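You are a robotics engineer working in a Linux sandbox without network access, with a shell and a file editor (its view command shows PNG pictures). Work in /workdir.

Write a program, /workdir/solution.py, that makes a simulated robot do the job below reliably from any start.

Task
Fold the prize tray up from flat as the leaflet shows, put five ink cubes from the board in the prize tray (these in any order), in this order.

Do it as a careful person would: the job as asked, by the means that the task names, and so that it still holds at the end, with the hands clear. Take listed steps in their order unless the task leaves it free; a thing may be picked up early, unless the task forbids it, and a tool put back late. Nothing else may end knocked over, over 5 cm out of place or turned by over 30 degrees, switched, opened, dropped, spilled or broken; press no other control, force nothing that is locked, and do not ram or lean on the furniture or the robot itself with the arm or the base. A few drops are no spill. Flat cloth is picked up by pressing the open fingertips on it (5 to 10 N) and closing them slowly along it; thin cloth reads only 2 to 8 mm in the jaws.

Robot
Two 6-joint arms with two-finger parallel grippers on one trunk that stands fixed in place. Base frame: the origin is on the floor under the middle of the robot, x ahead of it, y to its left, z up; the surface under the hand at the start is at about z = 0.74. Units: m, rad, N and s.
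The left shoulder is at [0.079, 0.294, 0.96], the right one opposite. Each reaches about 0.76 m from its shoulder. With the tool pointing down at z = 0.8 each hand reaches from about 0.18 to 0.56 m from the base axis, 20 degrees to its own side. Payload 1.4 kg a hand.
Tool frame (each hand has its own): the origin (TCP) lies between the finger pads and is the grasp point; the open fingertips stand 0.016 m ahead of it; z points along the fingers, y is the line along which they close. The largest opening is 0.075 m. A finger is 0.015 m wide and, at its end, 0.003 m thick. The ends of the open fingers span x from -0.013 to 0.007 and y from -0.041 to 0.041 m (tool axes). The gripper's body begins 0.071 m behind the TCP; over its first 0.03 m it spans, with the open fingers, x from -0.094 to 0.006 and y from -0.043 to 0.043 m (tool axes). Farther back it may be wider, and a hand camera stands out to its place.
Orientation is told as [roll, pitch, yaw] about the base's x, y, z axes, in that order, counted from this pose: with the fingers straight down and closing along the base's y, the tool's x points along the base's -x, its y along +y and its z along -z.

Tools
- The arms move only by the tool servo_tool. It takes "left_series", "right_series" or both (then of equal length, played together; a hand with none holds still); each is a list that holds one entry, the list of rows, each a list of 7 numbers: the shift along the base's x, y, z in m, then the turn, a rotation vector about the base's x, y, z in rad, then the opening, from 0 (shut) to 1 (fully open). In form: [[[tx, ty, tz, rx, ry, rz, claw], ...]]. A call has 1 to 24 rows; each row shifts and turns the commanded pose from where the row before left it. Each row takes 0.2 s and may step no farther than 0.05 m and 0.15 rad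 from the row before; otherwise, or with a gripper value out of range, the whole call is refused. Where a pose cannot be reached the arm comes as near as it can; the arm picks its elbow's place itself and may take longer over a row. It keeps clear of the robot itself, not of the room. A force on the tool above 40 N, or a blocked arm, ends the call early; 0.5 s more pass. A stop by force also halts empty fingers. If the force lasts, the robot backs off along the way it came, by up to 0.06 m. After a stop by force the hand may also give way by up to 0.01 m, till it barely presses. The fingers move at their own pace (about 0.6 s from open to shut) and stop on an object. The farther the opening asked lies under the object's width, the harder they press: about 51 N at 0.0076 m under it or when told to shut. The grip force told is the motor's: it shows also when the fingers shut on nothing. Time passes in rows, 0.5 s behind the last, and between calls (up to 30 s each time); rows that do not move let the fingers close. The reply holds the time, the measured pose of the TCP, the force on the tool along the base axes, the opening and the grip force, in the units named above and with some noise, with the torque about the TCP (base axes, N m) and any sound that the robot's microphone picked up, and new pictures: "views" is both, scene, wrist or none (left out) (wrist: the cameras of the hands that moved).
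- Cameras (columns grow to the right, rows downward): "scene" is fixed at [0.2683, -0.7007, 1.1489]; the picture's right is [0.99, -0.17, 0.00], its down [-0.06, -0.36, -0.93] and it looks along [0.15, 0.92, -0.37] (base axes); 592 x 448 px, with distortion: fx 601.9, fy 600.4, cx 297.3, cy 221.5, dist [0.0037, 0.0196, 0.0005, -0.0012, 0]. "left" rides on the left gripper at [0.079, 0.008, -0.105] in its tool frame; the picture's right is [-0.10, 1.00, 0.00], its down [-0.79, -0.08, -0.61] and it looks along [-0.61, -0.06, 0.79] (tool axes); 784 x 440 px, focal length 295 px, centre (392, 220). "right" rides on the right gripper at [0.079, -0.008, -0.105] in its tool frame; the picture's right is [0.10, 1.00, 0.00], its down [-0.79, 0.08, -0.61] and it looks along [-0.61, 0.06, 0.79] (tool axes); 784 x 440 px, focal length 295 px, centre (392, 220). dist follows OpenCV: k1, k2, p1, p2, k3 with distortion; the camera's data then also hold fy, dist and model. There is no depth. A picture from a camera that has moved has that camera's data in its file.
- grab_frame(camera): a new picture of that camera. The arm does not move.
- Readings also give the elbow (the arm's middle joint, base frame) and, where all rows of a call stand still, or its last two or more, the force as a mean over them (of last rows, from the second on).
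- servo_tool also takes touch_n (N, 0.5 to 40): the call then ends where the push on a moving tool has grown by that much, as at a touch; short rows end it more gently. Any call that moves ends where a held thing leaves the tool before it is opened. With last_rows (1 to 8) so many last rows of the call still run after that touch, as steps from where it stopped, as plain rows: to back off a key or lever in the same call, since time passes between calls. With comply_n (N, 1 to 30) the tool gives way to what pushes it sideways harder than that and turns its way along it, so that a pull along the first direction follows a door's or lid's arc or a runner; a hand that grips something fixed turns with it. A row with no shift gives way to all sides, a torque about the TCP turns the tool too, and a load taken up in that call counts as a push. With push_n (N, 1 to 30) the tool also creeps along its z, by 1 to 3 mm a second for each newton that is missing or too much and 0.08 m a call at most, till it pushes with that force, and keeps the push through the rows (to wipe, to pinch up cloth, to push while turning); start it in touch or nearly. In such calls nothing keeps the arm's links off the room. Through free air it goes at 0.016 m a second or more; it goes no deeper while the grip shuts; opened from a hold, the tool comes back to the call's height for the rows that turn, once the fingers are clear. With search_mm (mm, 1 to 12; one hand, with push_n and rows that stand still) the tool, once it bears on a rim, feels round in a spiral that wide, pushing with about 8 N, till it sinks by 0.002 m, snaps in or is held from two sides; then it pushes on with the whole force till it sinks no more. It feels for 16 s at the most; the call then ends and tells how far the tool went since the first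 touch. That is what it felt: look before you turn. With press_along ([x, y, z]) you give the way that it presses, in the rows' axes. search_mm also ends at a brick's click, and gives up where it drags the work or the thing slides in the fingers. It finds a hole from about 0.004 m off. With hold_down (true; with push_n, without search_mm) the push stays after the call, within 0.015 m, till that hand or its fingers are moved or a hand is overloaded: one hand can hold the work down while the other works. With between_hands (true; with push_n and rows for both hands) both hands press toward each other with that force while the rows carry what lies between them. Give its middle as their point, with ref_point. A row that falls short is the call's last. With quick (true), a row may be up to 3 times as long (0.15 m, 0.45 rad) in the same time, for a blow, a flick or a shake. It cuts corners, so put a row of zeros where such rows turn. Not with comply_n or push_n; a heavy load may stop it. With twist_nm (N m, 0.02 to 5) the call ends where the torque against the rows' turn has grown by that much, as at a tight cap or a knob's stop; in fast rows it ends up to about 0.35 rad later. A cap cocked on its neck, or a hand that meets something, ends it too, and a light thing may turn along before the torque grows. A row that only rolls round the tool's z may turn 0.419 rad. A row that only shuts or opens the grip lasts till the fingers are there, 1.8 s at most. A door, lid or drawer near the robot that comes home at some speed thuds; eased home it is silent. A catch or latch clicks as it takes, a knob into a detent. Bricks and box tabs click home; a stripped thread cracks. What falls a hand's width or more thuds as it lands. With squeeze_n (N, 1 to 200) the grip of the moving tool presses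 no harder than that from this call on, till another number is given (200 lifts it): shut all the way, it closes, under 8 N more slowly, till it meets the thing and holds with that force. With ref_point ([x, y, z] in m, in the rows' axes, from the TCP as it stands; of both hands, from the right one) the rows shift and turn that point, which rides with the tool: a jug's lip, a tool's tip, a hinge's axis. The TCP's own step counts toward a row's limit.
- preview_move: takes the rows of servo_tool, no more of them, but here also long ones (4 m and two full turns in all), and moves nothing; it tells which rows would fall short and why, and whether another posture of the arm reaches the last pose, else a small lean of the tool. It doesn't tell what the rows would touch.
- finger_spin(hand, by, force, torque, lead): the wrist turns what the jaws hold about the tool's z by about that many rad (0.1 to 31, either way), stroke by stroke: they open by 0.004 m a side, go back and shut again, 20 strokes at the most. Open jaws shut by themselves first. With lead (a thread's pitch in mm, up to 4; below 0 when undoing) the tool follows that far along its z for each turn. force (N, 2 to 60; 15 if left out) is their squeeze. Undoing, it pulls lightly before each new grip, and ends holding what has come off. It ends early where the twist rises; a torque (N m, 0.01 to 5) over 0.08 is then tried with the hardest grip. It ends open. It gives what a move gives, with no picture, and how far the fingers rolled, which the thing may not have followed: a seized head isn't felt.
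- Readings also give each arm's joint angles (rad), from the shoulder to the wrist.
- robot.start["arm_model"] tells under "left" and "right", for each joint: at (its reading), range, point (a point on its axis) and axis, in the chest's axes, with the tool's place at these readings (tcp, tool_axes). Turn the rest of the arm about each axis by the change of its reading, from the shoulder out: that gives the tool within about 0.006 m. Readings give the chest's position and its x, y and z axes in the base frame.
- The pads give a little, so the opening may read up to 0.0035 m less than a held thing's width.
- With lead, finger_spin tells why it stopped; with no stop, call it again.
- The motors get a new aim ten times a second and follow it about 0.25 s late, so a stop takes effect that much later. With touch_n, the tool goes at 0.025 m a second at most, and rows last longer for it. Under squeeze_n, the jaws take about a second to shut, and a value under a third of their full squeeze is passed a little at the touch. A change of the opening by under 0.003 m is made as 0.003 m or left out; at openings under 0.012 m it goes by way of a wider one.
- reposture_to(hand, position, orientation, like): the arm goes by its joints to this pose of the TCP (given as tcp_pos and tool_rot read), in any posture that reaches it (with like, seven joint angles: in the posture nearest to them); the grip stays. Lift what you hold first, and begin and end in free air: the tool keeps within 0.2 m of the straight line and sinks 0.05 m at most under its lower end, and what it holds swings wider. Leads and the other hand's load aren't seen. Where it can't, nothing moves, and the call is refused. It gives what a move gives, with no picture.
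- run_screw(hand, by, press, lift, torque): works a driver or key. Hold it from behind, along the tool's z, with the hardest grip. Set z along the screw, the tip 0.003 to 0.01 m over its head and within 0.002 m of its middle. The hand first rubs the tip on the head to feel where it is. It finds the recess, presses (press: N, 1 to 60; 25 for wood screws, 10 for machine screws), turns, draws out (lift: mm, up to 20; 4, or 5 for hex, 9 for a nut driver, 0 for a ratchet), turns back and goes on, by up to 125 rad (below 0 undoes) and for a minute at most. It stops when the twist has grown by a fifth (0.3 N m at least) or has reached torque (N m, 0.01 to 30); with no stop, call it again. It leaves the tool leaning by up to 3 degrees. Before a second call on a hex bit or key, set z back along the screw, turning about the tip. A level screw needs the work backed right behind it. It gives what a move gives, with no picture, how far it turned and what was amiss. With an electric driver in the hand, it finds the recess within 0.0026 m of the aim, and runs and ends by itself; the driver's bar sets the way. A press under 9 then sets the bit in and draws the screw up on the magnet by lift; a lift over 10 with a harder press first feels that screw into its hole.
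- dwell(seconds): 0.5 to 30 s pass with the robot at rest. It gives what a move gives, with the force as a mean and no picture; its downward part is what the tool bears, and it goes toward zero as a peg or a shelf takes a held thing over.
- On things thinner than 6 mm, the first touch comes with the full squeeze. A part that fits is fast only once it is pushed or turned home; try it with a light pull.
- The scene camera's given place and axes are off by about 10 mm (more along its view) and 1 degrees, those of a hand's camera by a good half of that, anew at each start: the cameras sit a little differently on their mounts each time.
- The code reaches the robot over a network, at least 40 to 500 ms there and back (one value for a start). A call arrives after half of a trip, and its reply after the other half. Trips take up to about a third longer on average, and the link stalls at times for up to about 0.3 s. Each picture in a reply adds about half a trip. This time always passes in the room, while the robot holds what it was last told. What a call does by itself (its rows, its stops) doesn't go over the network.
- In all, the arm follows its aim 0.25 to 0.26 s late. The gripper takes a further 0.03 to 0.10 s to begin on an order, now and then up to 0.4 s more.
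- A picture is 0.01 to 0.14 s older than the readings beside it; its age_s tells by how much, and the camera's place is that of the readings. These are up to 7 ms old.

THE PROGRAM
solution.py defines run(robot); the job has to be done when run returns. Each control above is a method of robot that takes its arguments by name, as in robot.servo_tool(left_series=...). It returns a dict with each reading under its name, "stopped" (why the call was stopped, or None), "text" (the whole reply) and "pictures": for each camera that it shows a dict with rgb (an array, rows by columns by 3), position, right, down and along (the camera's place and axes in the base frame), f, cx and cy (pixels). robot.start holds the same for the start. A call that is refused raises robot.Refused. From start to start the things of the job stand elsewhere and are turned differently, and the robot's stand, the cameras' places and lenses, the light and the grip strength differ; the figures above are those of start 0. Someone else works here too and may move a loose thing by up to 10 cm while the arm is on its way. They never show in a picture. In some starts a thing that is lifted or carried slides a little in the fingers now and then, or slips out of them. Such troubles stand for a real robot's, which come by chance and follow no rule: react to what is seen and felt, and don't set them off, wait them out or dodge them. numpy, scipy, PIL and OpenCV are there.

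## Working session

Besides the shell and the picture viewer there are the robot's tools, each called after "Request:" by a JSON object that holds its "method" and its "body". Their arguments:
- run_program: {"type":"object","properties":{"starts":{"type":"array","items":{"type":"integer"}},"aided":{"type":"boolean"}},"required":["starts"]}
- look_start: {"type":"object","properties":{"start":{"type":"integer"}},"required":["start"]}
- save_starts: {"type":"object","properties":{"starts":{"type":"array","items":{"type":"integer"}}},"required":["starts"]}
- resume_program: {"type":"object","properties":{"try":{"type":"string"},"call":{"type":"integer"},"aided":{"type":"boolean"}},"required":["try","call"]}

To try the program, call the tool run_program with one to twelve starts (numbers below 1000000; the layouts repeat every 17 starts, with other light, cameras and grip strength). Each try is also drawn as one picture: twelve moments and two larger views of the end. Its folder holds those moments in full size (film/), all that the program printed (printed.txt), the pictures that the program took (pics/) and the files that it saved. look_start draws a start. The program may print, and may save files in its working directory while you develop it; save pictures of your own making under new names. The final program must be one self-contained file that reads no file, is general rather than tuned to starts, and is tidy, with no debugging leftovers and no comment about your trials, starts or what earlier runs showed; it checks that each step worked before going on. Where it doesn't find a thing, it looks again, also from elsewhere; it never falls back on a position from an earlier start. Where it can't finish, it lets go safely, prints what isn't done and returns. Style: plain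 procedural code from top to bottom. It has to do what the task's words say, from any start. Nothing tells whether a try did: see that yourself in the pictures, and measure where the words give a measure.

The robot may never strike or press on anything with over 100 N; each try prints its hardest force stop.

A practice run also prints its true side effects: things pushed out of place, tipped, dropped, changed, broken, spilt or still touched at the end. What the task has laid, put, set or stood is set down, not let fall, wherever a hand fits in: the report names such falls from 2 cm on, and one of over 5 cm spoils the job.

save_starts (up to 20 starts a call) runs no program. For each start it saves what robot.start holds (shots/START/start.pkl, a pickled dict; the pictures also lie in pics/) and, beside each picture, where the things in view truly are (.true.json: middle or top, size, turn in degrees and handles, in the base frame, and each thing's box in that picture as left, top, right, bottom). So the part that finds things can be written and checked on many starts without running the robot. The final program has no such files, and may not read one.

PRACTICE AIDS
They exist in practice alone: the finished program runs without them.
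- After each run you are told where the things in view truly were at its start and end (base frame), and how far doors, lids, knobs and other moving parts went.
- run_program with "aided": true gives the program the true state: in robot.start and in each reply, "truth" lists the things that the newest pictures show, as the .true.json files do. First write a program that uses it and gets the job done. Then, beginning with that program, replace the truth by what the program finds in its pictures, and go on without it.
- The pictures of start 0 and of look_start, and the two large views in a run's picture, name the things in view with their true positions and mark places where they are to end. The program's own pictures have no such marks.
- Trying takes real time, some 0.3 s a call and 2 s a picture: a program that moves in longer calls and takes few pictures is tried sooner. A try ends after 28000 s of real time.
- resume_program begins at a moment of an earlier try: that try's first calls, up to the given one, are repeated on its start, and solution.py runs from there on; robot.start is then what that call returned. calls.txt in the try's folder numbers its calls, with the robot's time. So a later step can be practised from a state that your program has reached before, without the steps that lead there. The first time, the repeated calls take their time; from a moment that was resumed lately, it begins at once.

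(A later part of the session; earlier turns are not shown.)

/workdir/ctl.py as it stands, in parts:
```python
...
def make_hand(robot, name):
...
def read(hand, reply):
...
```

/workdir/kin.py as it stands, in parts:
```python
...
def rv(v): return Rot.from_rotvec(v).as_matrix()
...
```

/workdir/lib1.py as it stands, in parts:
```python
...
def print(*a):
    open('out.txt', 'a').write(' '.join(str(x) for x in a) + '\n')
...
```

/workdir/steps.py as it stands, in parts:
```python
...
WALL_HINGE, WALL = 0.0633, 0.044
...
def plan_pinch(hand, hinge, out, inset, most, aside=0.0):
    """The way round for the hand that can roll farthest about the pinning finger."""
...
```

Request:
{"method": "run_program", "body": {"starts": [0,2,6,13], "aided": true}}

```text
start 0: the program ran to its end; ended at 43 s after 26 calls; force stops 0; side effects: none; picture: runs/046_start0/film.png
truly, at the start (base frame, m): prize tray middle [0.366, 0.193, 0.741], turned -110.0 degrees; ink cube middle [0.405, -0.149, 0.76], turned -88.0 degrees; prize tray inside top [0.369, 0.191, 0.742], turned -110.0 degrees; ink cube middle [0.405, -0.071, 0.76], turned -94.0 degrees; ink cube middle [0.325, -0.071, 0.76], turned -87.0 degrees; ink cube middle [0.325, -0.149, 0.76], turned -95.0 degrees; ink cube middle [0.485, -0.11, 0.76], turned -86.0 degrees; prize tray front wall middle [0.285, 0.222, 0.741], turned to 0.0 degrees (shut 90.0, open 0.0); board middle [0.405, -0.11, 0.745], turned -90.0 degrees; prize tray back wall middle [0.446, 0.164, 0.741], turned to 0.0 degrees (shut 90.0, open 0.0); prize tray right outer wall middle [0.326, 0.082, 0.741], turned to 0.0 degrees (shut 90.0, open 0.0); prize tray right front ear middle [0.246, 0.107, 0.741], turned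 to 0.0 degrees (shut 90.0, open 0.0); prize tray right wall top middle [0.318, 0.059, 0.741], turned to 0.0 degrees (shut 90.0, open 0.0); prize tray left outer wall middle [0.405, 0.304, 0.741], turned to 0.0 degrees (shut 90.0, open 0.0); prize tray right back ear middle [0.404, 0.05, 0.741], turned to 0.0 degrees (shut 90.0, open 0.0); prize tray left front ear middle [0.327, 0.335, 0.741], turned to 0.0 degrees (shut 90.0, open 0.0)
truly, at the end (base frame, m): prize tray middle [0.366, 0.193, 0.741], turned -110.0 degrees; ink cube middle [0.405, -0.149, 0.76], turned -88.0 degrees; prize tray inside top [0.369, 0.191, 0.742], turned -110.0 degrees; ink cube middle [0.405, -0.071, 0.76], turned -94.0 degrees; ink cube middle [0.325, -0.071, 0.76], turned -87.0 degrees; ink cube middle [0.325, -0.149, 0.76], turned -95.0 degrees; ink cube middle [0.485, -0.11, 0.76], turned -86.0 degrees; prize tray left front ear middle [0.327, 0.335, 0.741], turned to 0.0 degrees (shut 90.0, open 0.0); prize tray front wall middle [0.285, 0.222, 0.741], turned to 0.0 degrees (shut 90.0, open 0.0); prize tray left outer wall middle [0.405, 0.304, 0.741], turned to 0.0 degrees (shut 90.0, open 0.0); prize tray left wall top middle [0.414, 0.327, 0.741], turned to 0.0 degrees (shut 90.0, open 0.0); prize tray left inner wall middle [0.422, 0.349, 0.741], turned to 0.0 degrees (shut 90.0, open 0.0); leaf-stamped t-shirt middle [0.448, -0.356, 0.77], its own corners (two of the hem, then the upper outer ends) [[0.467, -0.308, 0.742], [0.462, -0.373, 0.741], [0.465, -0.44, 0.741], [0.409, -0.294, 0.741]], the middle of its top edge [0.437, -0.409, 0.767], 21% lying open; board middle [0.405, -0.11, 0.745], turned -90.0 degrees; prize tray left back ear middle [0.486, 0.278, 0.741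], turned to 0.0 degrees (shut 90.0, open 0.0); prize tray back wall middle [0.446, 0.164, 0.741], turned to 0.0 degrees (shut 90.0, open 0.0)
truly, parts that move: prize tray front wall turns from 90 (shut) to 0 (open) degrees: 0 at the start, 0 to 0 on the way, 0 at the end; prize tray back wall turns from 90 (shut) to 0 (open) degrees: 0 at the start, 0 to 0 on the way, 0 at the end; prize tray right outer wall turns from 90 (shut) to 0 (open) degrees: 0 at the start, 0 to 0 on the way, 0 at the end; prize tray right front ear turns from 90 (shut) to 0 (open) degrees: 0 at the start, 0 to 0 on the way, 0 at the end; prize tray right wall top turns from 90 (shut) to 0 (open) degrees: 0 at the start, 0 to 0 on the way, 0 at the end; prize tray left outer wall turns from 90 (shut) to 0 (open) degrees: 0 at the start, 0 to 0 on the way, 0 at the end; prize tray right back ear turns from 90 (shut) to 0 (open) degrees: 0 at the start, 0 to 0 on the way, 0 at the end; prize tray left front ear turns from 90 (shut) to 0 (open) degrees: 0 at the start, 0 to 0 on the way, 0 at the end

start 2: the program ran to its end; ended at 46 s after 26 calls; force stops 0; side effects: none; picture: runs/046_start2/film.png
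truly, at the start (base frame, m): prize tray middle [0.391, 0.155, 0.741], turned -103.0 degrees; ink cube middle [0.546, -0.113, 0.76], turned 92.0 degrees; prize tray inside top [0.395, 0.154, 0.742], turned -103.0 degrees; ink cube middle [0.466, -0.123, 0.76], turned 99.0 degrees; ink cube middle [0.392, -0.172, 0.76], turned 101.0 degrees; ink cube middle [0.476, -0.201, 0.76], turned 93.0 degrees; ink cube middle [0.556, -0.19, 0.76], turned 100.0 degrees; board middle [0.471, -0.162, 0.745], turned 97.0 degrees; prize tray right front ear middle [0.282, 0.056, 0.741], turned to 0.0 degrees (shut 90.0, open 0.0); prize tray right outer wall middle [0.365, 0.04, 0.741], turned to 0.0 degrees (shut 90.0, open 0.0); prize tray right wall top middle [0.359, 0.016, 0.741], turned to 0.0 degrees (shut 90.0, open 0.0); prize tray right inner wall middle [0.353, -0.007, 0.741], turned to 0.0 degrees (shut 90.0, open 0.0); prize tray front wall middle [0.308, 0.174, 0.741], turned to 0.0 degrees (shut 90.0, open 0.0); leaf-stamped t-shirt middle [0.498, -0.406, 0.77], its own corners (two of the hem, then the upper outer ends) [[0.517, -0.358, 0.742], [0.512, -0.423, 0.741], [0.515, -0.49, 0.741], [0.459, -0.344, 0.741]], the middle of its top edge [0.487, -0.459, 0.767], 21% lying open; prize tray right back ear middle [0.446, 0.017, 0.741], turned to 0.0 degrees (shut 90.0, open 0.0); prize tray back wall middle [0.475, 0.135, 0.741], turned to 0.0 degrees (shut 90.0, open 0.0)
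truly, at the end (base frame, m): prize tray middle [0.391, 0.155, 0.741], turned -103.0 degrees; ink cube middle [0.546, -0.113, 0.76], turned 92.0 degrees; prize tray inside top [0.395, 0.154, 0.742], turned -103.0 degrees; ink cube middle [0.466, -0.123, 0.76], turned 99.0 degrees; ink cube middle [0.392, -0.172, 0.76], turned 101.0 degrees; ink cube middle [0.476, -0.201, 0.76], turned 93.0 degrees; prize tray left front ear middle [0.337, 0.292, 0.741], turned to 0.0 degrees (shut 90.0, open 0.0); prize tray left outer wall middle [0.418, 0.269, 0.741], turned to 0.0 degrees (shut 90.0, open 0.0); prize tray left wall top middle [0.424, 0.293, 0.741], turned to 0.0 degrees (shut 90.0, open 0.0); prize tray front wall middle [0.308, 0.174, 0.741], turned to 0.0 degrees (shut 90.0, open 0.0); prize tray left inner wall middle [0.43, 0.316, 0.741], turned to 0.0 degrees (shut 90.0, open 0.0); board middle [0.471, -0.162, 0.745], turned 97.0 degrees; prize tray left back ear middle [0.501, 0.253, 0.741], turned to 0.0 degrees (shut 90.0, open 0.0); leaf-stamped t-shirt middle [0.498, -0.406, 0.77], its own corners (two of the hem, then the upper outer ends) [[0.517, -0.358, 0.742], [0.512, -0.423, 0.741], [0.515, -0.49, 0.741], [0.459, -0.344, 0.741]], the middle of its top edge [0.487, -0.459, 0.767], 21% lying open; prize tray back wall middle [0.475, 0.135, 0.741], turned to 0.0 degrees (shut 90.0, open 0.0); prize tray right front ear middle [0.282, 0.056, 0.741], turned to 0.0 degrees (shut 90.0, open 0.0)
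truly, parts that move: prize tray right front ear turns from 90 (shut) to 0 (open) degrees: 0 at the start, 0 to 0 on the way, 0 at the end; prize tray right outer wall turns from 90 (shut) to 0 (open) degrees: 0 at the start, 0 to 0 on the way, 0 at the end; prize tray right wall top turns from 90 (shut) to 0 (open) degrees: 0 at the start, 0 to 0 on the way, 0 at the end; prize tray right inner wall turns from 90 (shut) to 0 (open) degrees: 0 at the start, 0 to 0 on the way, 0 at the end; prize tray front wall turns from 90 (shut) to 0 (open) degrees: 0 at the start, 0 to 0 on the way, 0 at the end; prize tray right back ear turns from 90 (shut) to 0 (open) degrees: 0 at the start, 0 to 0 on the way, 0 at the end; prize tray back wall turns from 90 (shut) to 0 (open) degrees: 0 at the start, 0 to 0 on the way, 0 at the end; prize tray left outer wall turns from 90 (shut) to 0 (open) degrees: 0 at the start, 0 to 0 on the way, 0 at the end

start 6: the program ran to its end; ended at 37 s after 18 calls; force stops 0; side effects: none; picture: runs/046_start6/film.png
truly, at the start (base frame, m): prize tray middle [0.453, 0.238, 0.741], turned -83.0 degrees; ink cube middle [0.393, -0.052, 0.76], turned -89.0 degrees; prize tray inside top [0.457, 0.239, 0.742], turned -83.0 degrees; ink cube middle [0.474, -0.014, 0.76], turned -87.0 degrees; ink cube middle [0.313, -0.05, 0.76], turned -96.0 degrees; ink cube middle [0.394, 0.026, 0.76], turned -95.0 degrees; ink cube middle [0.314, 0.028, 0.76], turned -88.0 degrees; board middle [0.394, -0.013, 0.745], turned -91.0 degrees; leaf-stamped t-shirt middle [0.448, -0.256, 0.77], its own corners (two of the hem, then the upper outer ends) [[0.467, -0.208, 0.742], [0.462, -0.273, 0.741], [0.465, -0.34, 0.741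], [0.409, -0.194, 0.741]], the middle of its top edge [0.437, -0.309, 0.767], 21% lying open; prize tray front wall middle [0.368, 0.228, 0.741], turned to 0.0 degrees (shut 90.0, open 0.0); prize tray right front ear middle [0.384, 0.108, 0.741], turned to 0.0 degrees (shut 90.0, open 0.0); prize tray right inner wall middle [0.473, 0.073, 0.741], turned to -0.0 degrees (shut 90.0, open 0.0); prize tray left front ear middle [0.355, 0.348, 0.741], turned to 0.0 degrees (shut 90.0, open 0.0); prize tray right wall top middle [0.47, 0.097, 0.741], turned to -0.0 degrees (shut 90.0, open 0.0); prize tray right outer wall middle [0.467, 0.121, 0.741], turned to -0.0 degrees (shut 90.0, open 0.0); prize tray left outer wall middle [0.439, 0.355, 0.741], turned to 0.0 degrees (shut 90.0, open 0.0)
truly, at the end (base frame, m): prize tray middle [0.453, 0.238, 0.741], turned -83.0 degrees; ink cube middle [0.393, -0.052, 0.76], turned -89.0 degrees; prize tray inside top [0.457, 0.239, 0.742], turned -83.0 degrees; ink cube middle [0.474, -0.014, 0.76], turned -87.0 degrees; ink cube middle [0.313, -0.05, 0.76], turned -96.0 degrees; ink cube middle [0.394, 0.026, 0.76], turned -95.0 degrees; ink cube middle [0.314, 0.028, 0.76], turned -88.0 degrees; prize tray left front ear middle [0.355, 0.348, 0.741], turned to 0.0 degrees (shut 90.0, open 0.0); prize tray front wall middle [0.368, 0.228, 0.741], turned to 0.0 degrees (shut 90.0, open 0.0); leaf-stamped t-shirt middle [0.448, -0.256, 0.77], its own corners (two of the hem, then the upper outer ends) [[0.467, -0.208, 0.742], [0.462, -0.273, 0.741], [0.465, -0.34, 0.741], [0.409, -0.194, 0.741]], the middle of its top edge [0.437, -0.309, 0.767], 21% lying open; prize tray left outer wall middle [0.439, 0.355, 0.741],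 turned to 0.0 degrees (shut 90.0, open 0.0); prize tray left wall top middle [0.436, 0.379, 0.741], turned to 0.0 degrees (shut 90.0, open 0.0); prize tray left inner wall middle [0.433, 0.403, 0.741], turned to 0.0 degrees (shut 90.0, open 0.0); prize tray right front ear middle [0.384, 0.108, 0.741], turned to 0.0 degrees (shut 90.0, open 0.0); prize tray left back ear middle [0.522, 0.368, 0.741], turned to 0.0 degrees (shut 90.0, open 0.0); prize tray back wall middle [0.538, 0.248, 0.741], turned to 0.0 degrees (shut 90.0, open 0.0)
truly, parts that move: prize tray front wall turns from 90 (shut) to 0 (open) degrees: 0 at the start, 0 to 0 on the way, 0 at the end; prize tray right front ear turns from 90 (shut) to 0 (open) degrees: 0 at the start, 0 to 0 on the way, 0 at the end; prize tray right inner wall turns from 90 (shut) to 0 (open) degrees: -0 at the start, -0 to -0 on the way, -0 at the end; prize tray left front ear turns from 90 (shut) to 0 (open) degrees: 0 at the start, 0 to 0 on the way, 0 at the end; prize tray right wall top turns from 90 (shut) to 0 (open) degrees: -0 at the start, -0 to -0 on the way, -0 at the end; prize tray right outer wall turns from 90 (shut) to 0 (open) degrees: -0 at the start, -0 to -0 on the way, -0 at the end; prize tray left outer wall turns from 90 (shut) to 0 (open) degrees: 0 at the start, 0 to 0 on the way, 0 at the end; prize tray back wall turns from 90 (shut) to 0 (open) degrees: 0 at the start, 0 to 0 on the way, 0 at the end

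start 13: the program ran to its end; ended at 47 s after 24 calls; force stops 0; side effects: none; picture: runs/046_start13/film.png
truly, at the start (base frame, m): prize tray middle [0.433, 0.167, 0.741], turned -86.0 degrees; ink cube middle [0.501, -0.124, 0.76], turned -100.0 degrees; prize tray inside top [0.437, 0.167, 0.742], turned -86.0 degrees; ink cube middle [0.576, -0.171, 0.76], turned -92.0 degrees; ink cube middle [0.421, -0.116, 0.76], turned -93.0 degrees; ink cube middle [0.413, -0.194, 0.76], turned -101.0 degrees; ink cube middle [0.492, -0.202, 0.76], turned -94.0 degrees; board middle [0.497, -0.163, 0.745], turned -96.0 degrees; prize tray front wall middle [0.348, 0.161, 0.741], turned to 0.0 degrees (shut 90.0, open 0.0); prize tray right front ear middle [0.357, 0.04, 0.741], turned to 0.0 degrees (shut 90.0, open 0.0); prize tray right inner wall middle [0.444, 0.001, 0.741], turned to 0.0 degrees (shut 90.0, open 0.0); prize tray right wall top middle [0.442, 0.025, 0.741], turned to 0.0 degrees (shut 90.0, open 0.0); prize tray right outer wall middle [0.441, 0.049, 0.741], turned to 0.0 degrees (shut 90.0, open 0.0); leaf-stamped t-shirt middle [0.548, -0.406, 0.77], its own corners (two of the hem, then the upper outer ends) [[0.567, -0.358, 0.742], [0.562, -0.423, 0.741], [0.565, -0.49, 0.741], [0.509, -0.344, 0.741]], the middle of its top edge [0.537, -0.459, 0.767], 21% lying open; prize tray left front ear middle [0.341, 0.282, 0.741], turned to 0.0 degrees (shut 90.0, open 0.0); prize tray right back ear middle [0.525, 0.051, 0.741], turned to 0.0 degrees (shut 90.0, open 0.0)
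truly, at the end (base frame, m): prize tray middle [0.433, 0.167, 0.741], turned -86.0 degrees; ink cube middle [0.501, -0.124, 0.76], turned -100.0 degrees; prize tray inside top [0.437, 0.167, 0.742], turned -86.0 degrees; ink cube middle [0.576, -0.171, 0.76], turned -92.0 degrees; ink cube middle [0.421, -0.116, 0.76], turned -93.0 degrees; ink cube middle [0.413, -0.194, 0.76], turned -101.0 degrees; ink cube middle [0.492, -0.202, 0.76], turned -94.0 degrees; prize tray left front ear middle [0.341, 0.282, 0.741], turned to 0.0 degrees (shut 90.0, open 0.0); prize tray left wall top middle [0.424, 0.309, 0.741], turned to 0.0 degrees (shut 90.0, open 0.0); prize tray left outer wall middle [0.426, 0.284, 0.741], turned to 0.0 degrees (shut 90.0, open 0.0); prize tray left inner wall middle [0.423, 0.333, 0.741], turned to 0.0 degrees (shut 90.0, open 0.0); prize tray front wall middle [0.348, 0.161, 0.741], turned to 0.0 degrees (shut 90.0, open 0.0); prize tray left back ear middle [0.509, 0.293, 0.741], turned to 0.0 degrees (shut 90.0, open 0.0); board middle [0.497, -0.163, 0.745], turned -96.0 degrees; prize tray back wall middle [0.519, 0.172, 0.741], turned to 0.0 degrees (shut 90.0, open 0.0); prize tray right front ear middle [0.357, 0.04, 0.741], turned to 0.0 degrees (shut 90.0, open 0.0)
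truly, parts that move: prize tray front wall turns from 90 (shut) to 0 (open) degrees: 0 at the start, 0 to 0 on the way, 0 at the end; prize tray right front ear turns from 90 (shut) to 0 (open) degrees: 0 at the start, 0 to 0 on the way, 0 at the end; prize tray right inner wall turns from 90 (shut) to 0 (open) degrees: 0 at the start, 0 to 0 on the way, 0 at the end; prize tray right wall top turns from 90 (shut) to 0 (open) degrees: 0 at the start, 0 to 0 on the way, 0 at the end; prize tray right outer wall turns from 90 (shut) to 0 (open) degrees: 0 at the start, 0 to 0 on the way, 0 at the end; prize tray left front ear turns from 90 (shut) to 0 (open) degrees: 0 at the start, 0 to 0 on the way, 0 at the end; prize tray right back ear turns from 90 (shut) to 0 (open) degrees: 0 at the start, 0 to 0 on the way, 0 at the end; prize tray left outer wall turns from 90 (shut) to 0 (open) degrees: 0 at the start, 0 to 0 on the way, 0 at the end
```

```bash
cd /workdir; for d in $(ls -d runs/* | tail -4); do echo $d; grep -E '^t[01]|ABORT|bad|skip' $d/out.txt; ls -l --time-style=full-iso $d/out.txt $d/solution.py $d/film.png| cut -c30-; done
```

```text
runs/046_start0
t0 07:06:43
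skip 5
skip 5
t1 07:07:13
448 1970-01-01 00:00:00.000000000 +0000 runs/046_start0/film.png
610 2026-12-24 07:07:13.375455978 +0000 runs/046_start0/out.txt
620 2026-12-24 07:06:42.578589434 +0000 runs/046_start0/solution.py
runs/046_start13
t0 07:06:43
skip 0
skip 5
skip 5
t1 07:07:14
463 1970-01-01 00:00:00.000000000 +0000 runs/046_start13/film.png
563 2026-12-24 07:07:14.811321165 +0000 runs/046_start13/out.txt
620 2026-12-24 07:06:42.319535655 +0000 runs/046_start13/solution.py
runs/046_start2
t0 07:06:42
skip 5
skip 5
t1 07:07:13
974 1970-01-01 00:00:00.000000000 +0000 runs/046_start2/film.png
608 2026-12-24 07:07:13.510377094 +0000 runs/046_start2/out.txt
620 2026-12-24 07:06:42.066932272 +0000 runs/046_start2/solution.py
runs/046_start6
t0 07:06:41
skip 0
skip 5
skip 0
skip 1
skip 3
skip 5
t1 07:07:05
593 1970-01-01 00:00:00.000000000 +0000 runs/046_start6/film.png
433 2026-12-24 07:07:05.845549576 +0000 runs/046_start6/out.txt
620 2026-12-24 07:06:41.101033996 +0000 runs/046_start6/solution.py
```

```bash
cd /workdir; cat t_map.py; ls v; python3 t_map.py; ls -lt v | head -5
```

```text
import pickle,sys
exec(open('kin.py').read()); exec(open('vis1.py').read())
tiles=[]
for s in range(17):
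    st=pickle.load(open(f'shots/{s}/start.pkl','rb'))
    X,Y=np.meshgrid(np.arange(0.85,0.08,-0.003),np.arange(0.62,-0.45,-0.003),indexing='ij')
    P=np.stack([X,Y,0*X+0.74],-1)
    pic=st['pictures']['scene']
    Pc=(P-pic['position'])@cam_axes(pic); uv=project(pic,Pc)
    im=cv2.remap(pic['rgb'],uv[...,0].astype(np.float32),uv[...,1].astype(np.float32),cv2.INTER_LINEAR)
    im=np.ascontiguousarray(im[...,::-1])
    for x in (0.2,0.4,0.6):
        for y in (-0.2,0,0.2,0.4): cv2.drawMarker(im,(int((0.62-y)/0.003),int((0.85-x)/0.003)),(0,0,255),0,6)
    cv2.putText(im,'%d %s'%(s,np.round(pic['position'],2)),(3,15),0,0.45,(0,0,255),1); tiles.append(im)
tiles+= [tiles[0]*0]*3
cv2.imwrite('v/a.png',np.vstack([np.hstack(tiles[i:i+4]) for i in range(0,20,4)]))
a.png
b.png
leaf13.png
lefts.png
scenes0.png
scenes1.png
total 15188
-rw-r--r-- 1 agent agent 2015051 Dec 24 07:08 a.png
-rw-r--r-- 1 agent agent 1131969 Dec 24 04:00 b.png
-rw-r--r-- 1 agent agent 3780160 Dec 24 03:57 lefts.png
-rw-r--r-- 1 agent agent 1759572 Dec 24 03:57 leaf13.png
```

View /workdir/v/a.png

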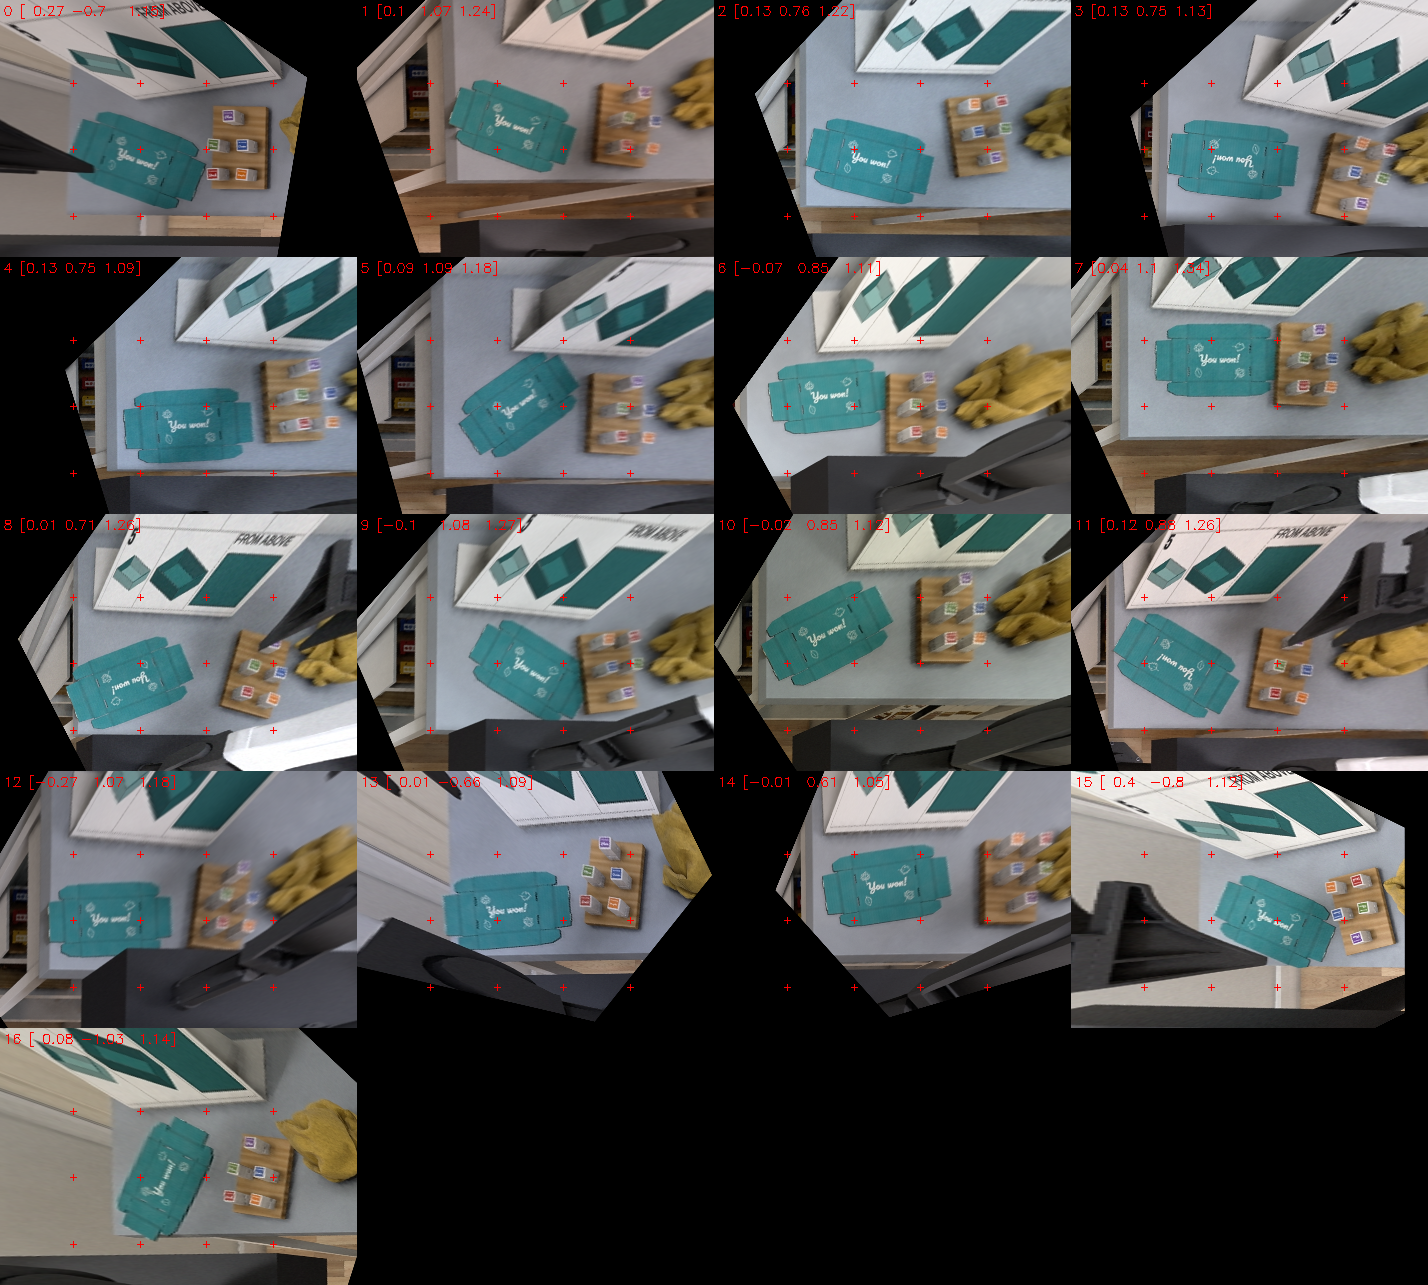

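View /workdir/v/lefts.png

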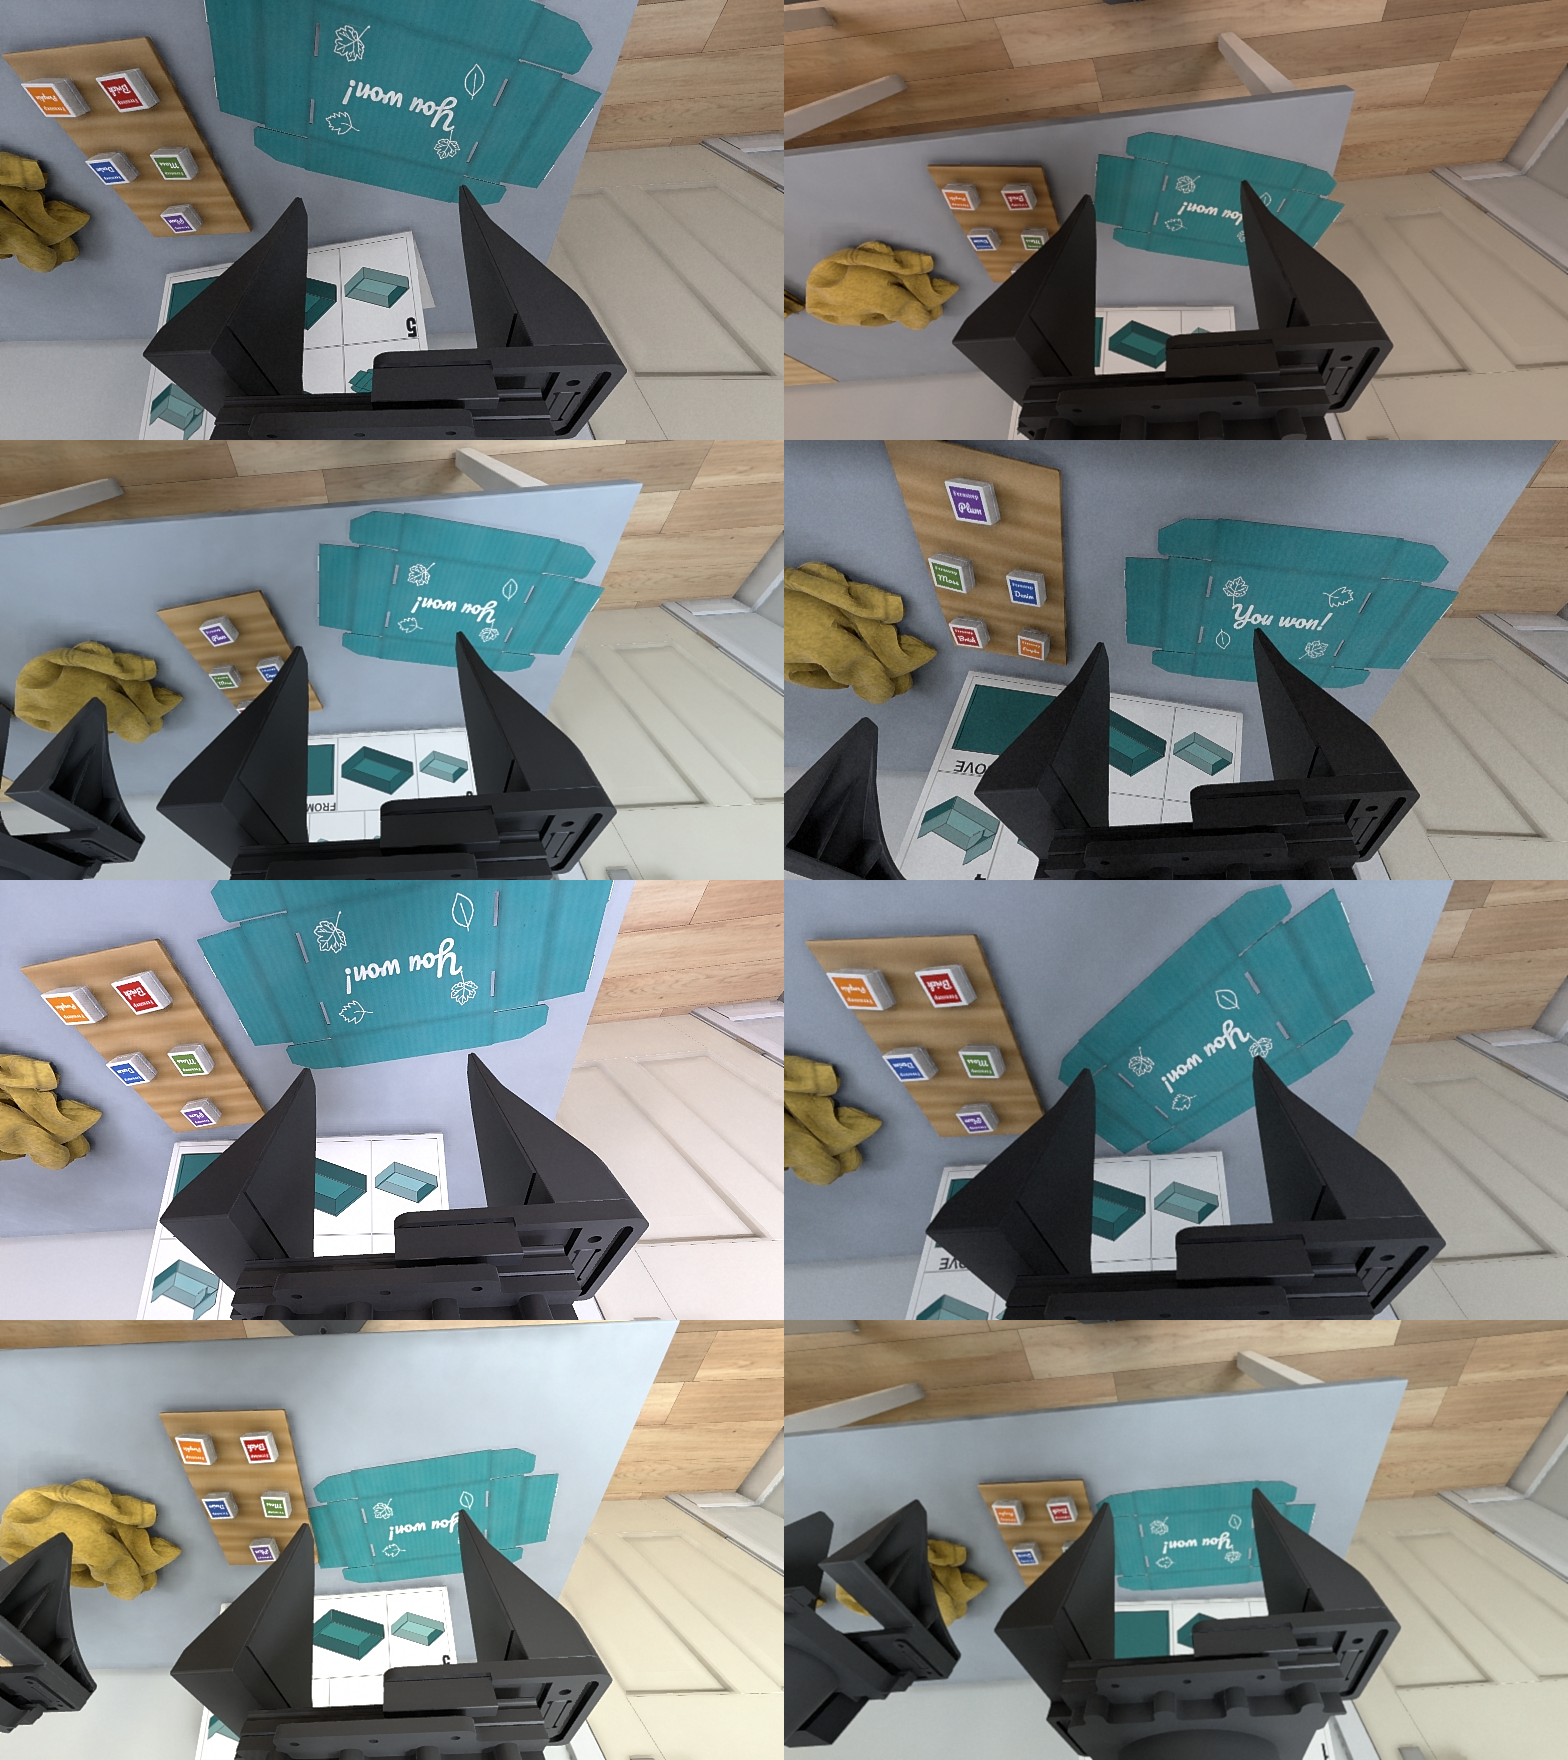

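```bash
cd /workdir && python3 - <<'E'
import pickle,glob
for r in ['030','031','032','040','042','044','045']:
    d=glob.glob('runs/%s*'%r)[0]
    K=pickle.load(open(d+'/pics.pkl','rb'))
    print(r,[(k['n'],k['cam'][0]) for k in K if k['cam']!='scene'])
E
ls runs/030*/pics | head -5; du -sh runs; df -h /workdir | tail -1
```

```text
030 [(29, 'l'), (30, 'l'), (38, 'l'), (47, 'l'), (56, 'l'), (65, 'l'), (74, 'l'), (82, 'l'), (90, 'l'), (98, 'l'), (106, 'l'), (114, 'l'), (122, 'l'), (130, 'l'), (138, 'l'), (147, 'l'), (155, 'l'), (163, 'l'), (171, 'l'), (178, 'l'), (186, 'l'), (194, 'l'), (202, 'l'), (210, 'l'), (218, 'l'), (226, 'l')]
031 [(228, 'l'), (229, 'l'), (237, 'l'), (245, 'l'), (252, 'l'), (260, 'l'), (268, 'l'), (275, 'l'), (283, 'l'), (291, 'l'), (299, 'l'), (307, 'l'), (315, 'l'), (323, 'l'), (330, 'l'), (338, 'l'), (346, 'l'), (354, 'l'), (362, 'l'), (370, 'l'), (378, 'l'), (386, 'l')]
032 [(332, 'l'), (341, 'l'), (350, 'l'), (358, 'l'), (366, 'l'), (375, 'l'), (384, 'l'), (392, 'l'), (400, 'l'), (408, 'l'), (415, 'l'), (423, 'l'), (431, 'l'), (439, 'l'), (448, 'l'), (457, 'l'), (466, 'l')]
040 [(393, 'l'), (402, 'l'), (406, 'l'), (408, 'l')]
042 [(410, 'l'), (418, 'l'), (424, 'l')]
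044 [(426, 'l'), (443, 'l'), (459, 'l')]
045 [(459, 'l'), (465, 'l'), (471, 'l'), (477, 'l'), (481, 'l')]
039_left.json
039_left.png
039_scene.json
039_scene.png
040_left.json
1.2G	runs
/dev/vda        252G  2.6G   79G   4% /
```

```bash
cd /workdir && cat > mont.py <<'E'
import pickle,glob,sys,cv2,numpy as np
# mont.py cols run:n run:n ...  -> v/a.png from pics.pkl
cols=int(sys.argv[1]); ims=[]; cache={}
for a in sys.argv[2:]:
    r,n=a.split(':')
    if r not in cache: cache[r]=pickle.load(open(glob.glob('runs/%s*'%r)[0]+'/pics.pkl','rb'))
    k=[k for k in cache[r] if k['n']==int(n)][0]
    im=np.ascontiguousarray(k['pic']['rgb'][...,::-1]); im=(255*(im/255.)**0.8).astype(np.uint8)
    cv2.putText(im,a,(5,20),0,0.7,(0,0,255),2); ims.append(im)
while len(ims)%cols: ims.append(ims[0]*0)
im=np.vstack([np.hstack(ims[i:i+cols]) for i in range(0,len(ims),cols)])
cv2.imwrite('v/a.png',im)
E
python3 mont.py 2 030:56 030:226 031:275 032:375 044:443 045:481
```

```text
(no output)
```

View /workdir/v/a.png

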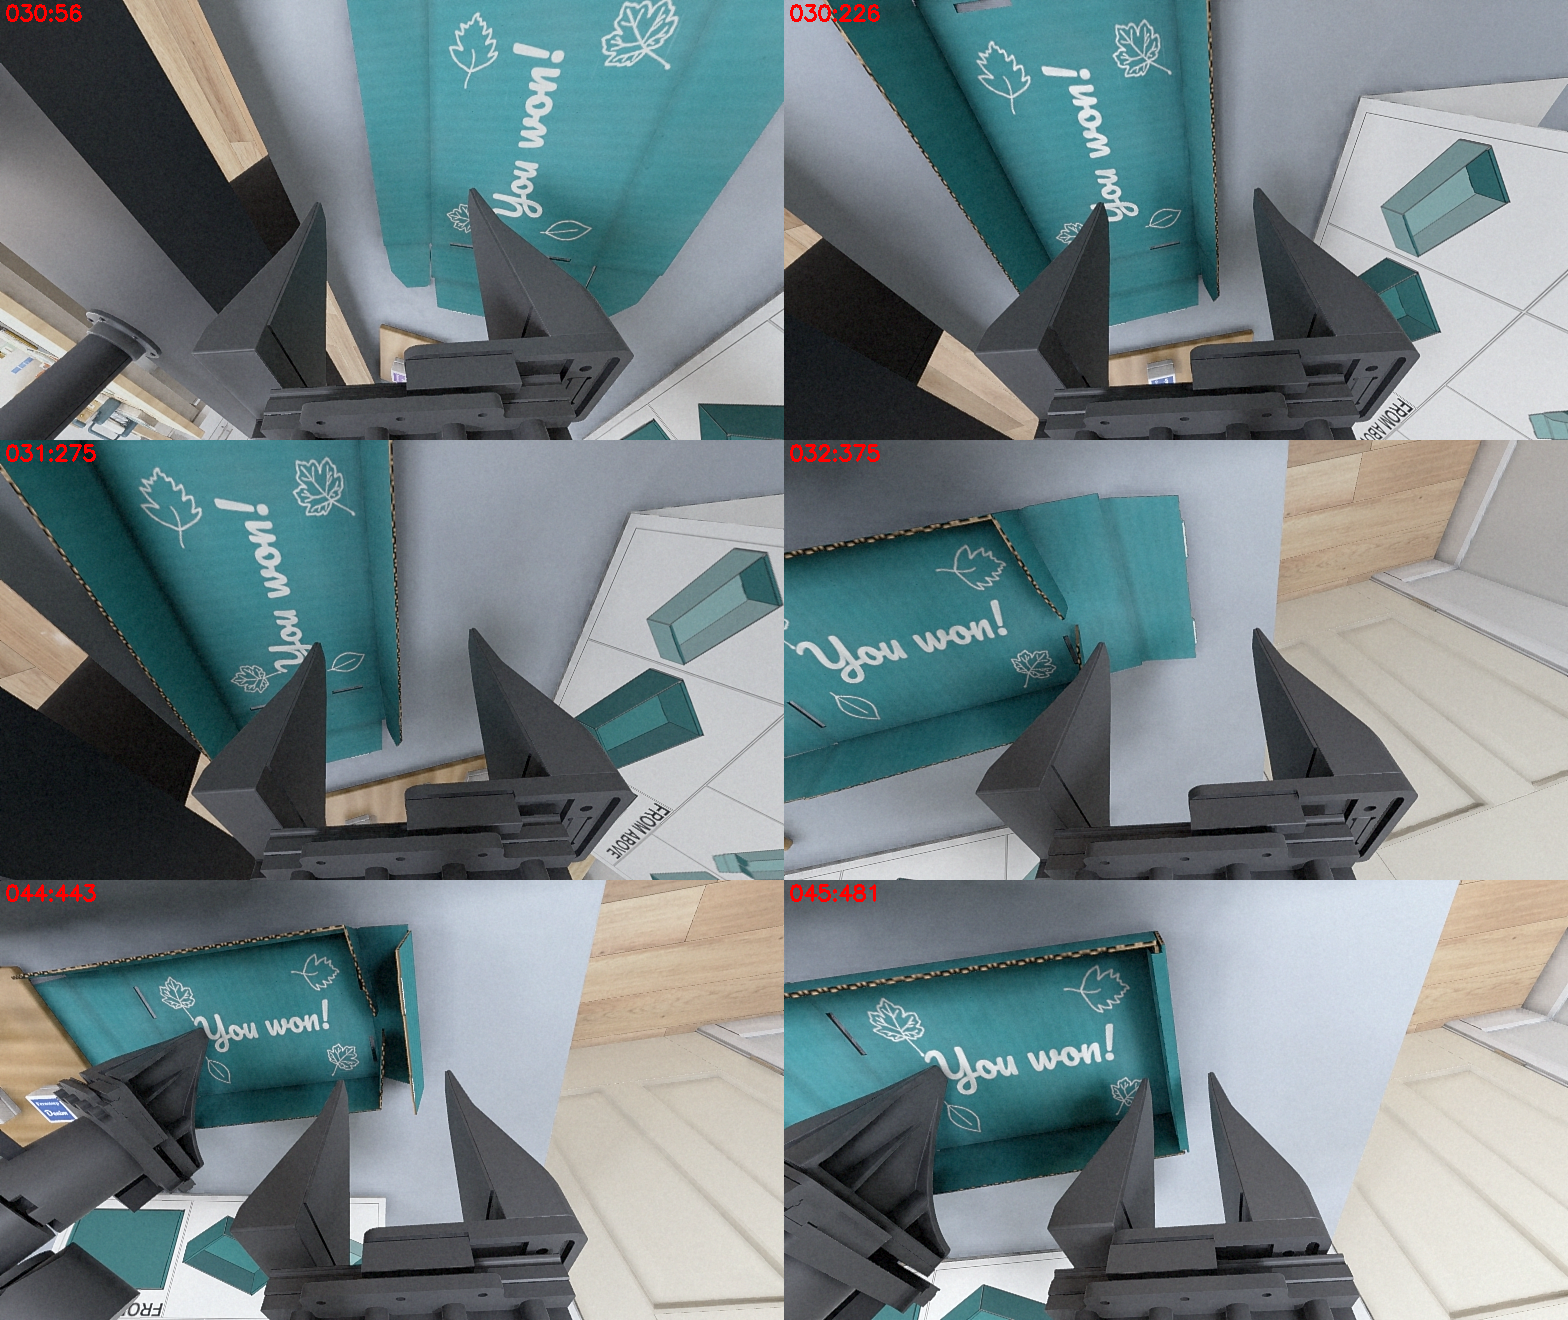

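```bash
cd /workdir && cat > t_w.py <<'E'
import pickle,json,types
for f in 'kin vis1 ctl dev steps'.split(): exec(open(f+'.py').read())
LAY=[(.366,.193,-110),(.468,.128,-110),(.391,.155,-103),(.371,.154,85),(.336,.088,-87),(.428,.117,-55),(.453,.238,-83),(.531,.178,-90),(.364,.239,111),(.386,.108,-119),(.492,.271,-63),(.392,.31,60),(.402,.265,-87),(.433,.167,-86),(.51,.075,-82),(.394,.043,-112),(.427,.168,-28)]
def hands(s):
    r=types.SimpleNamespace(start=pickle.load(open(f'shots/{s}/start.pkl','rb')))
    return make_hand(r,'left'),make_hand(r,'right')
if __name__=='__main__':
  for s,(x,y,yaw) in enumerate(LAY):
    L,R=hands(s)
    T=rv([0,0,np.radians((yaw+180)%180-90)]); c=np.array([x,y,.74]); o=''
    for h in (L,R):
        for side in (-1,1):
            out=side*T[:,0]
            o+=' %s%+d:'%(h['name'][0],side)+'/'.join('%3d'%plan_pinch(h,c+out*WALL_HINGE,out,i,36)['top'] for i in (0.025,0.047))
    print(s,x,y,(yaw+180)%180-90,o,L['points'][0].round(3))
  print(np.degrees(L['limits']).round())
E
time python3 t_w.py
```

```text
0 0.366 0.193 -20  l-1: 36/ 36 l+1: 36/ 36 r-1: -1/ -1 r+1: -1/ -1 [0.06  0.3   0.919]
1 0.468 0.128 -20  l-1: 26/ 24 l+1: 36/ 36 r-1: -1/ -1 r+1: -1/ -1 [0.06  0.3   0.919]
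2 0.391 0.155 -13  l-1: 36/ 36 l+1: 36/ 36 r-1: -1/ -1 r+1: -1/ -1 [0.06  0.3   0.919]
3 0.371 0.154 -5  l-1: 36/ 36 l+1: 36/ 36 r-1: -1/ -1 r+1: -1/ -1 [0.06  0.3   0.919]
4 0.336 0.088 3  l-1: 36/ 36 l+1: 36/ 36 r-1: 22/ 18 r+1: -1/ -1 [0.06  0.3   0.919]
5 0.428 0.117 35  l-1: 36/ 36 l+1: 36/ 36 r-1: 10/  6 r+1: -1/ -1 [0.06  0.3   0.919]
6 0.453 0.238 7  l-1: 34/ 32 l+1: 36/ 36 r-1: -1/ -1 r+1: -1/ -1 [0.06  0.3   0.919]
7 0.531 0.178 0  l-1: 22/ 18 l+1: -1/ 36 r-1: -1/ -1 r+1: -1/ -1 [0.06  0.3   0.919]
8 0.364 0.239 21  l-1: 36/ 36 l+1: 36/ 36 r-1: -1/ -1 r+1: -1/ -1 [0.06  0.3   0.919]
9 0.386 0.108 -29  l-1: 36/ 32 l+1: 36/ 36 r-1: -1/ -1 r+1: -1/ -1 [0.06  0.3   0.919]
10 0.492 0.271 27  l-1: 28/ 24 l+1: 36/ 36 r-1: -1/ -1 r+1: -1/ -1 [0.06  0.3   0.919]
11 0.392 0.31 -30  l-1: 36/ 36 l+1: 36/ 36 r-1: -1/ -1 r+1: -1/ -1 [0.06  0.3   0.919]
12 0.402 0.265 3  l-1: 36/ 36 l+1: 36/ 36 r-1: -1/ -1 r+1: -1/ -1 [0.06  0.3   0.919]
13 0.433 0.167 4  l-1: 36/ 34 l+1: 36/ 36 r-1: -1/ -1 r+1: -1/ -1 [0.06  0.3   0.919]
14 0.51 0.075 8  l-1: 14/ 10 l+1: -1/ -1 r-1: -1/ -1 r+1: -1/ -1 [0.06  0.3   0.919]
15 0.394 0.043 -22  l-1: 32/ 28 l+1: 36/ 36 r-1: 22/ 18 r+1: -1/ -1 [0.06  0.3   0.919]
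16 0.427 0.168 62  l-1: 36/ 36 l+1: 36/ 36 r-1:  0/ -1 r+1: -1/ -1 [0.06  0.3   0.919]
[[-148.  173.]
 [ -88.  118.]
 [   2.  175.]
 [ -88.   88.]
 [   2.  178.]
 [-118.  118.]]
real	0m5.639s
user	0m5.667s
sys	0m0.068s
```

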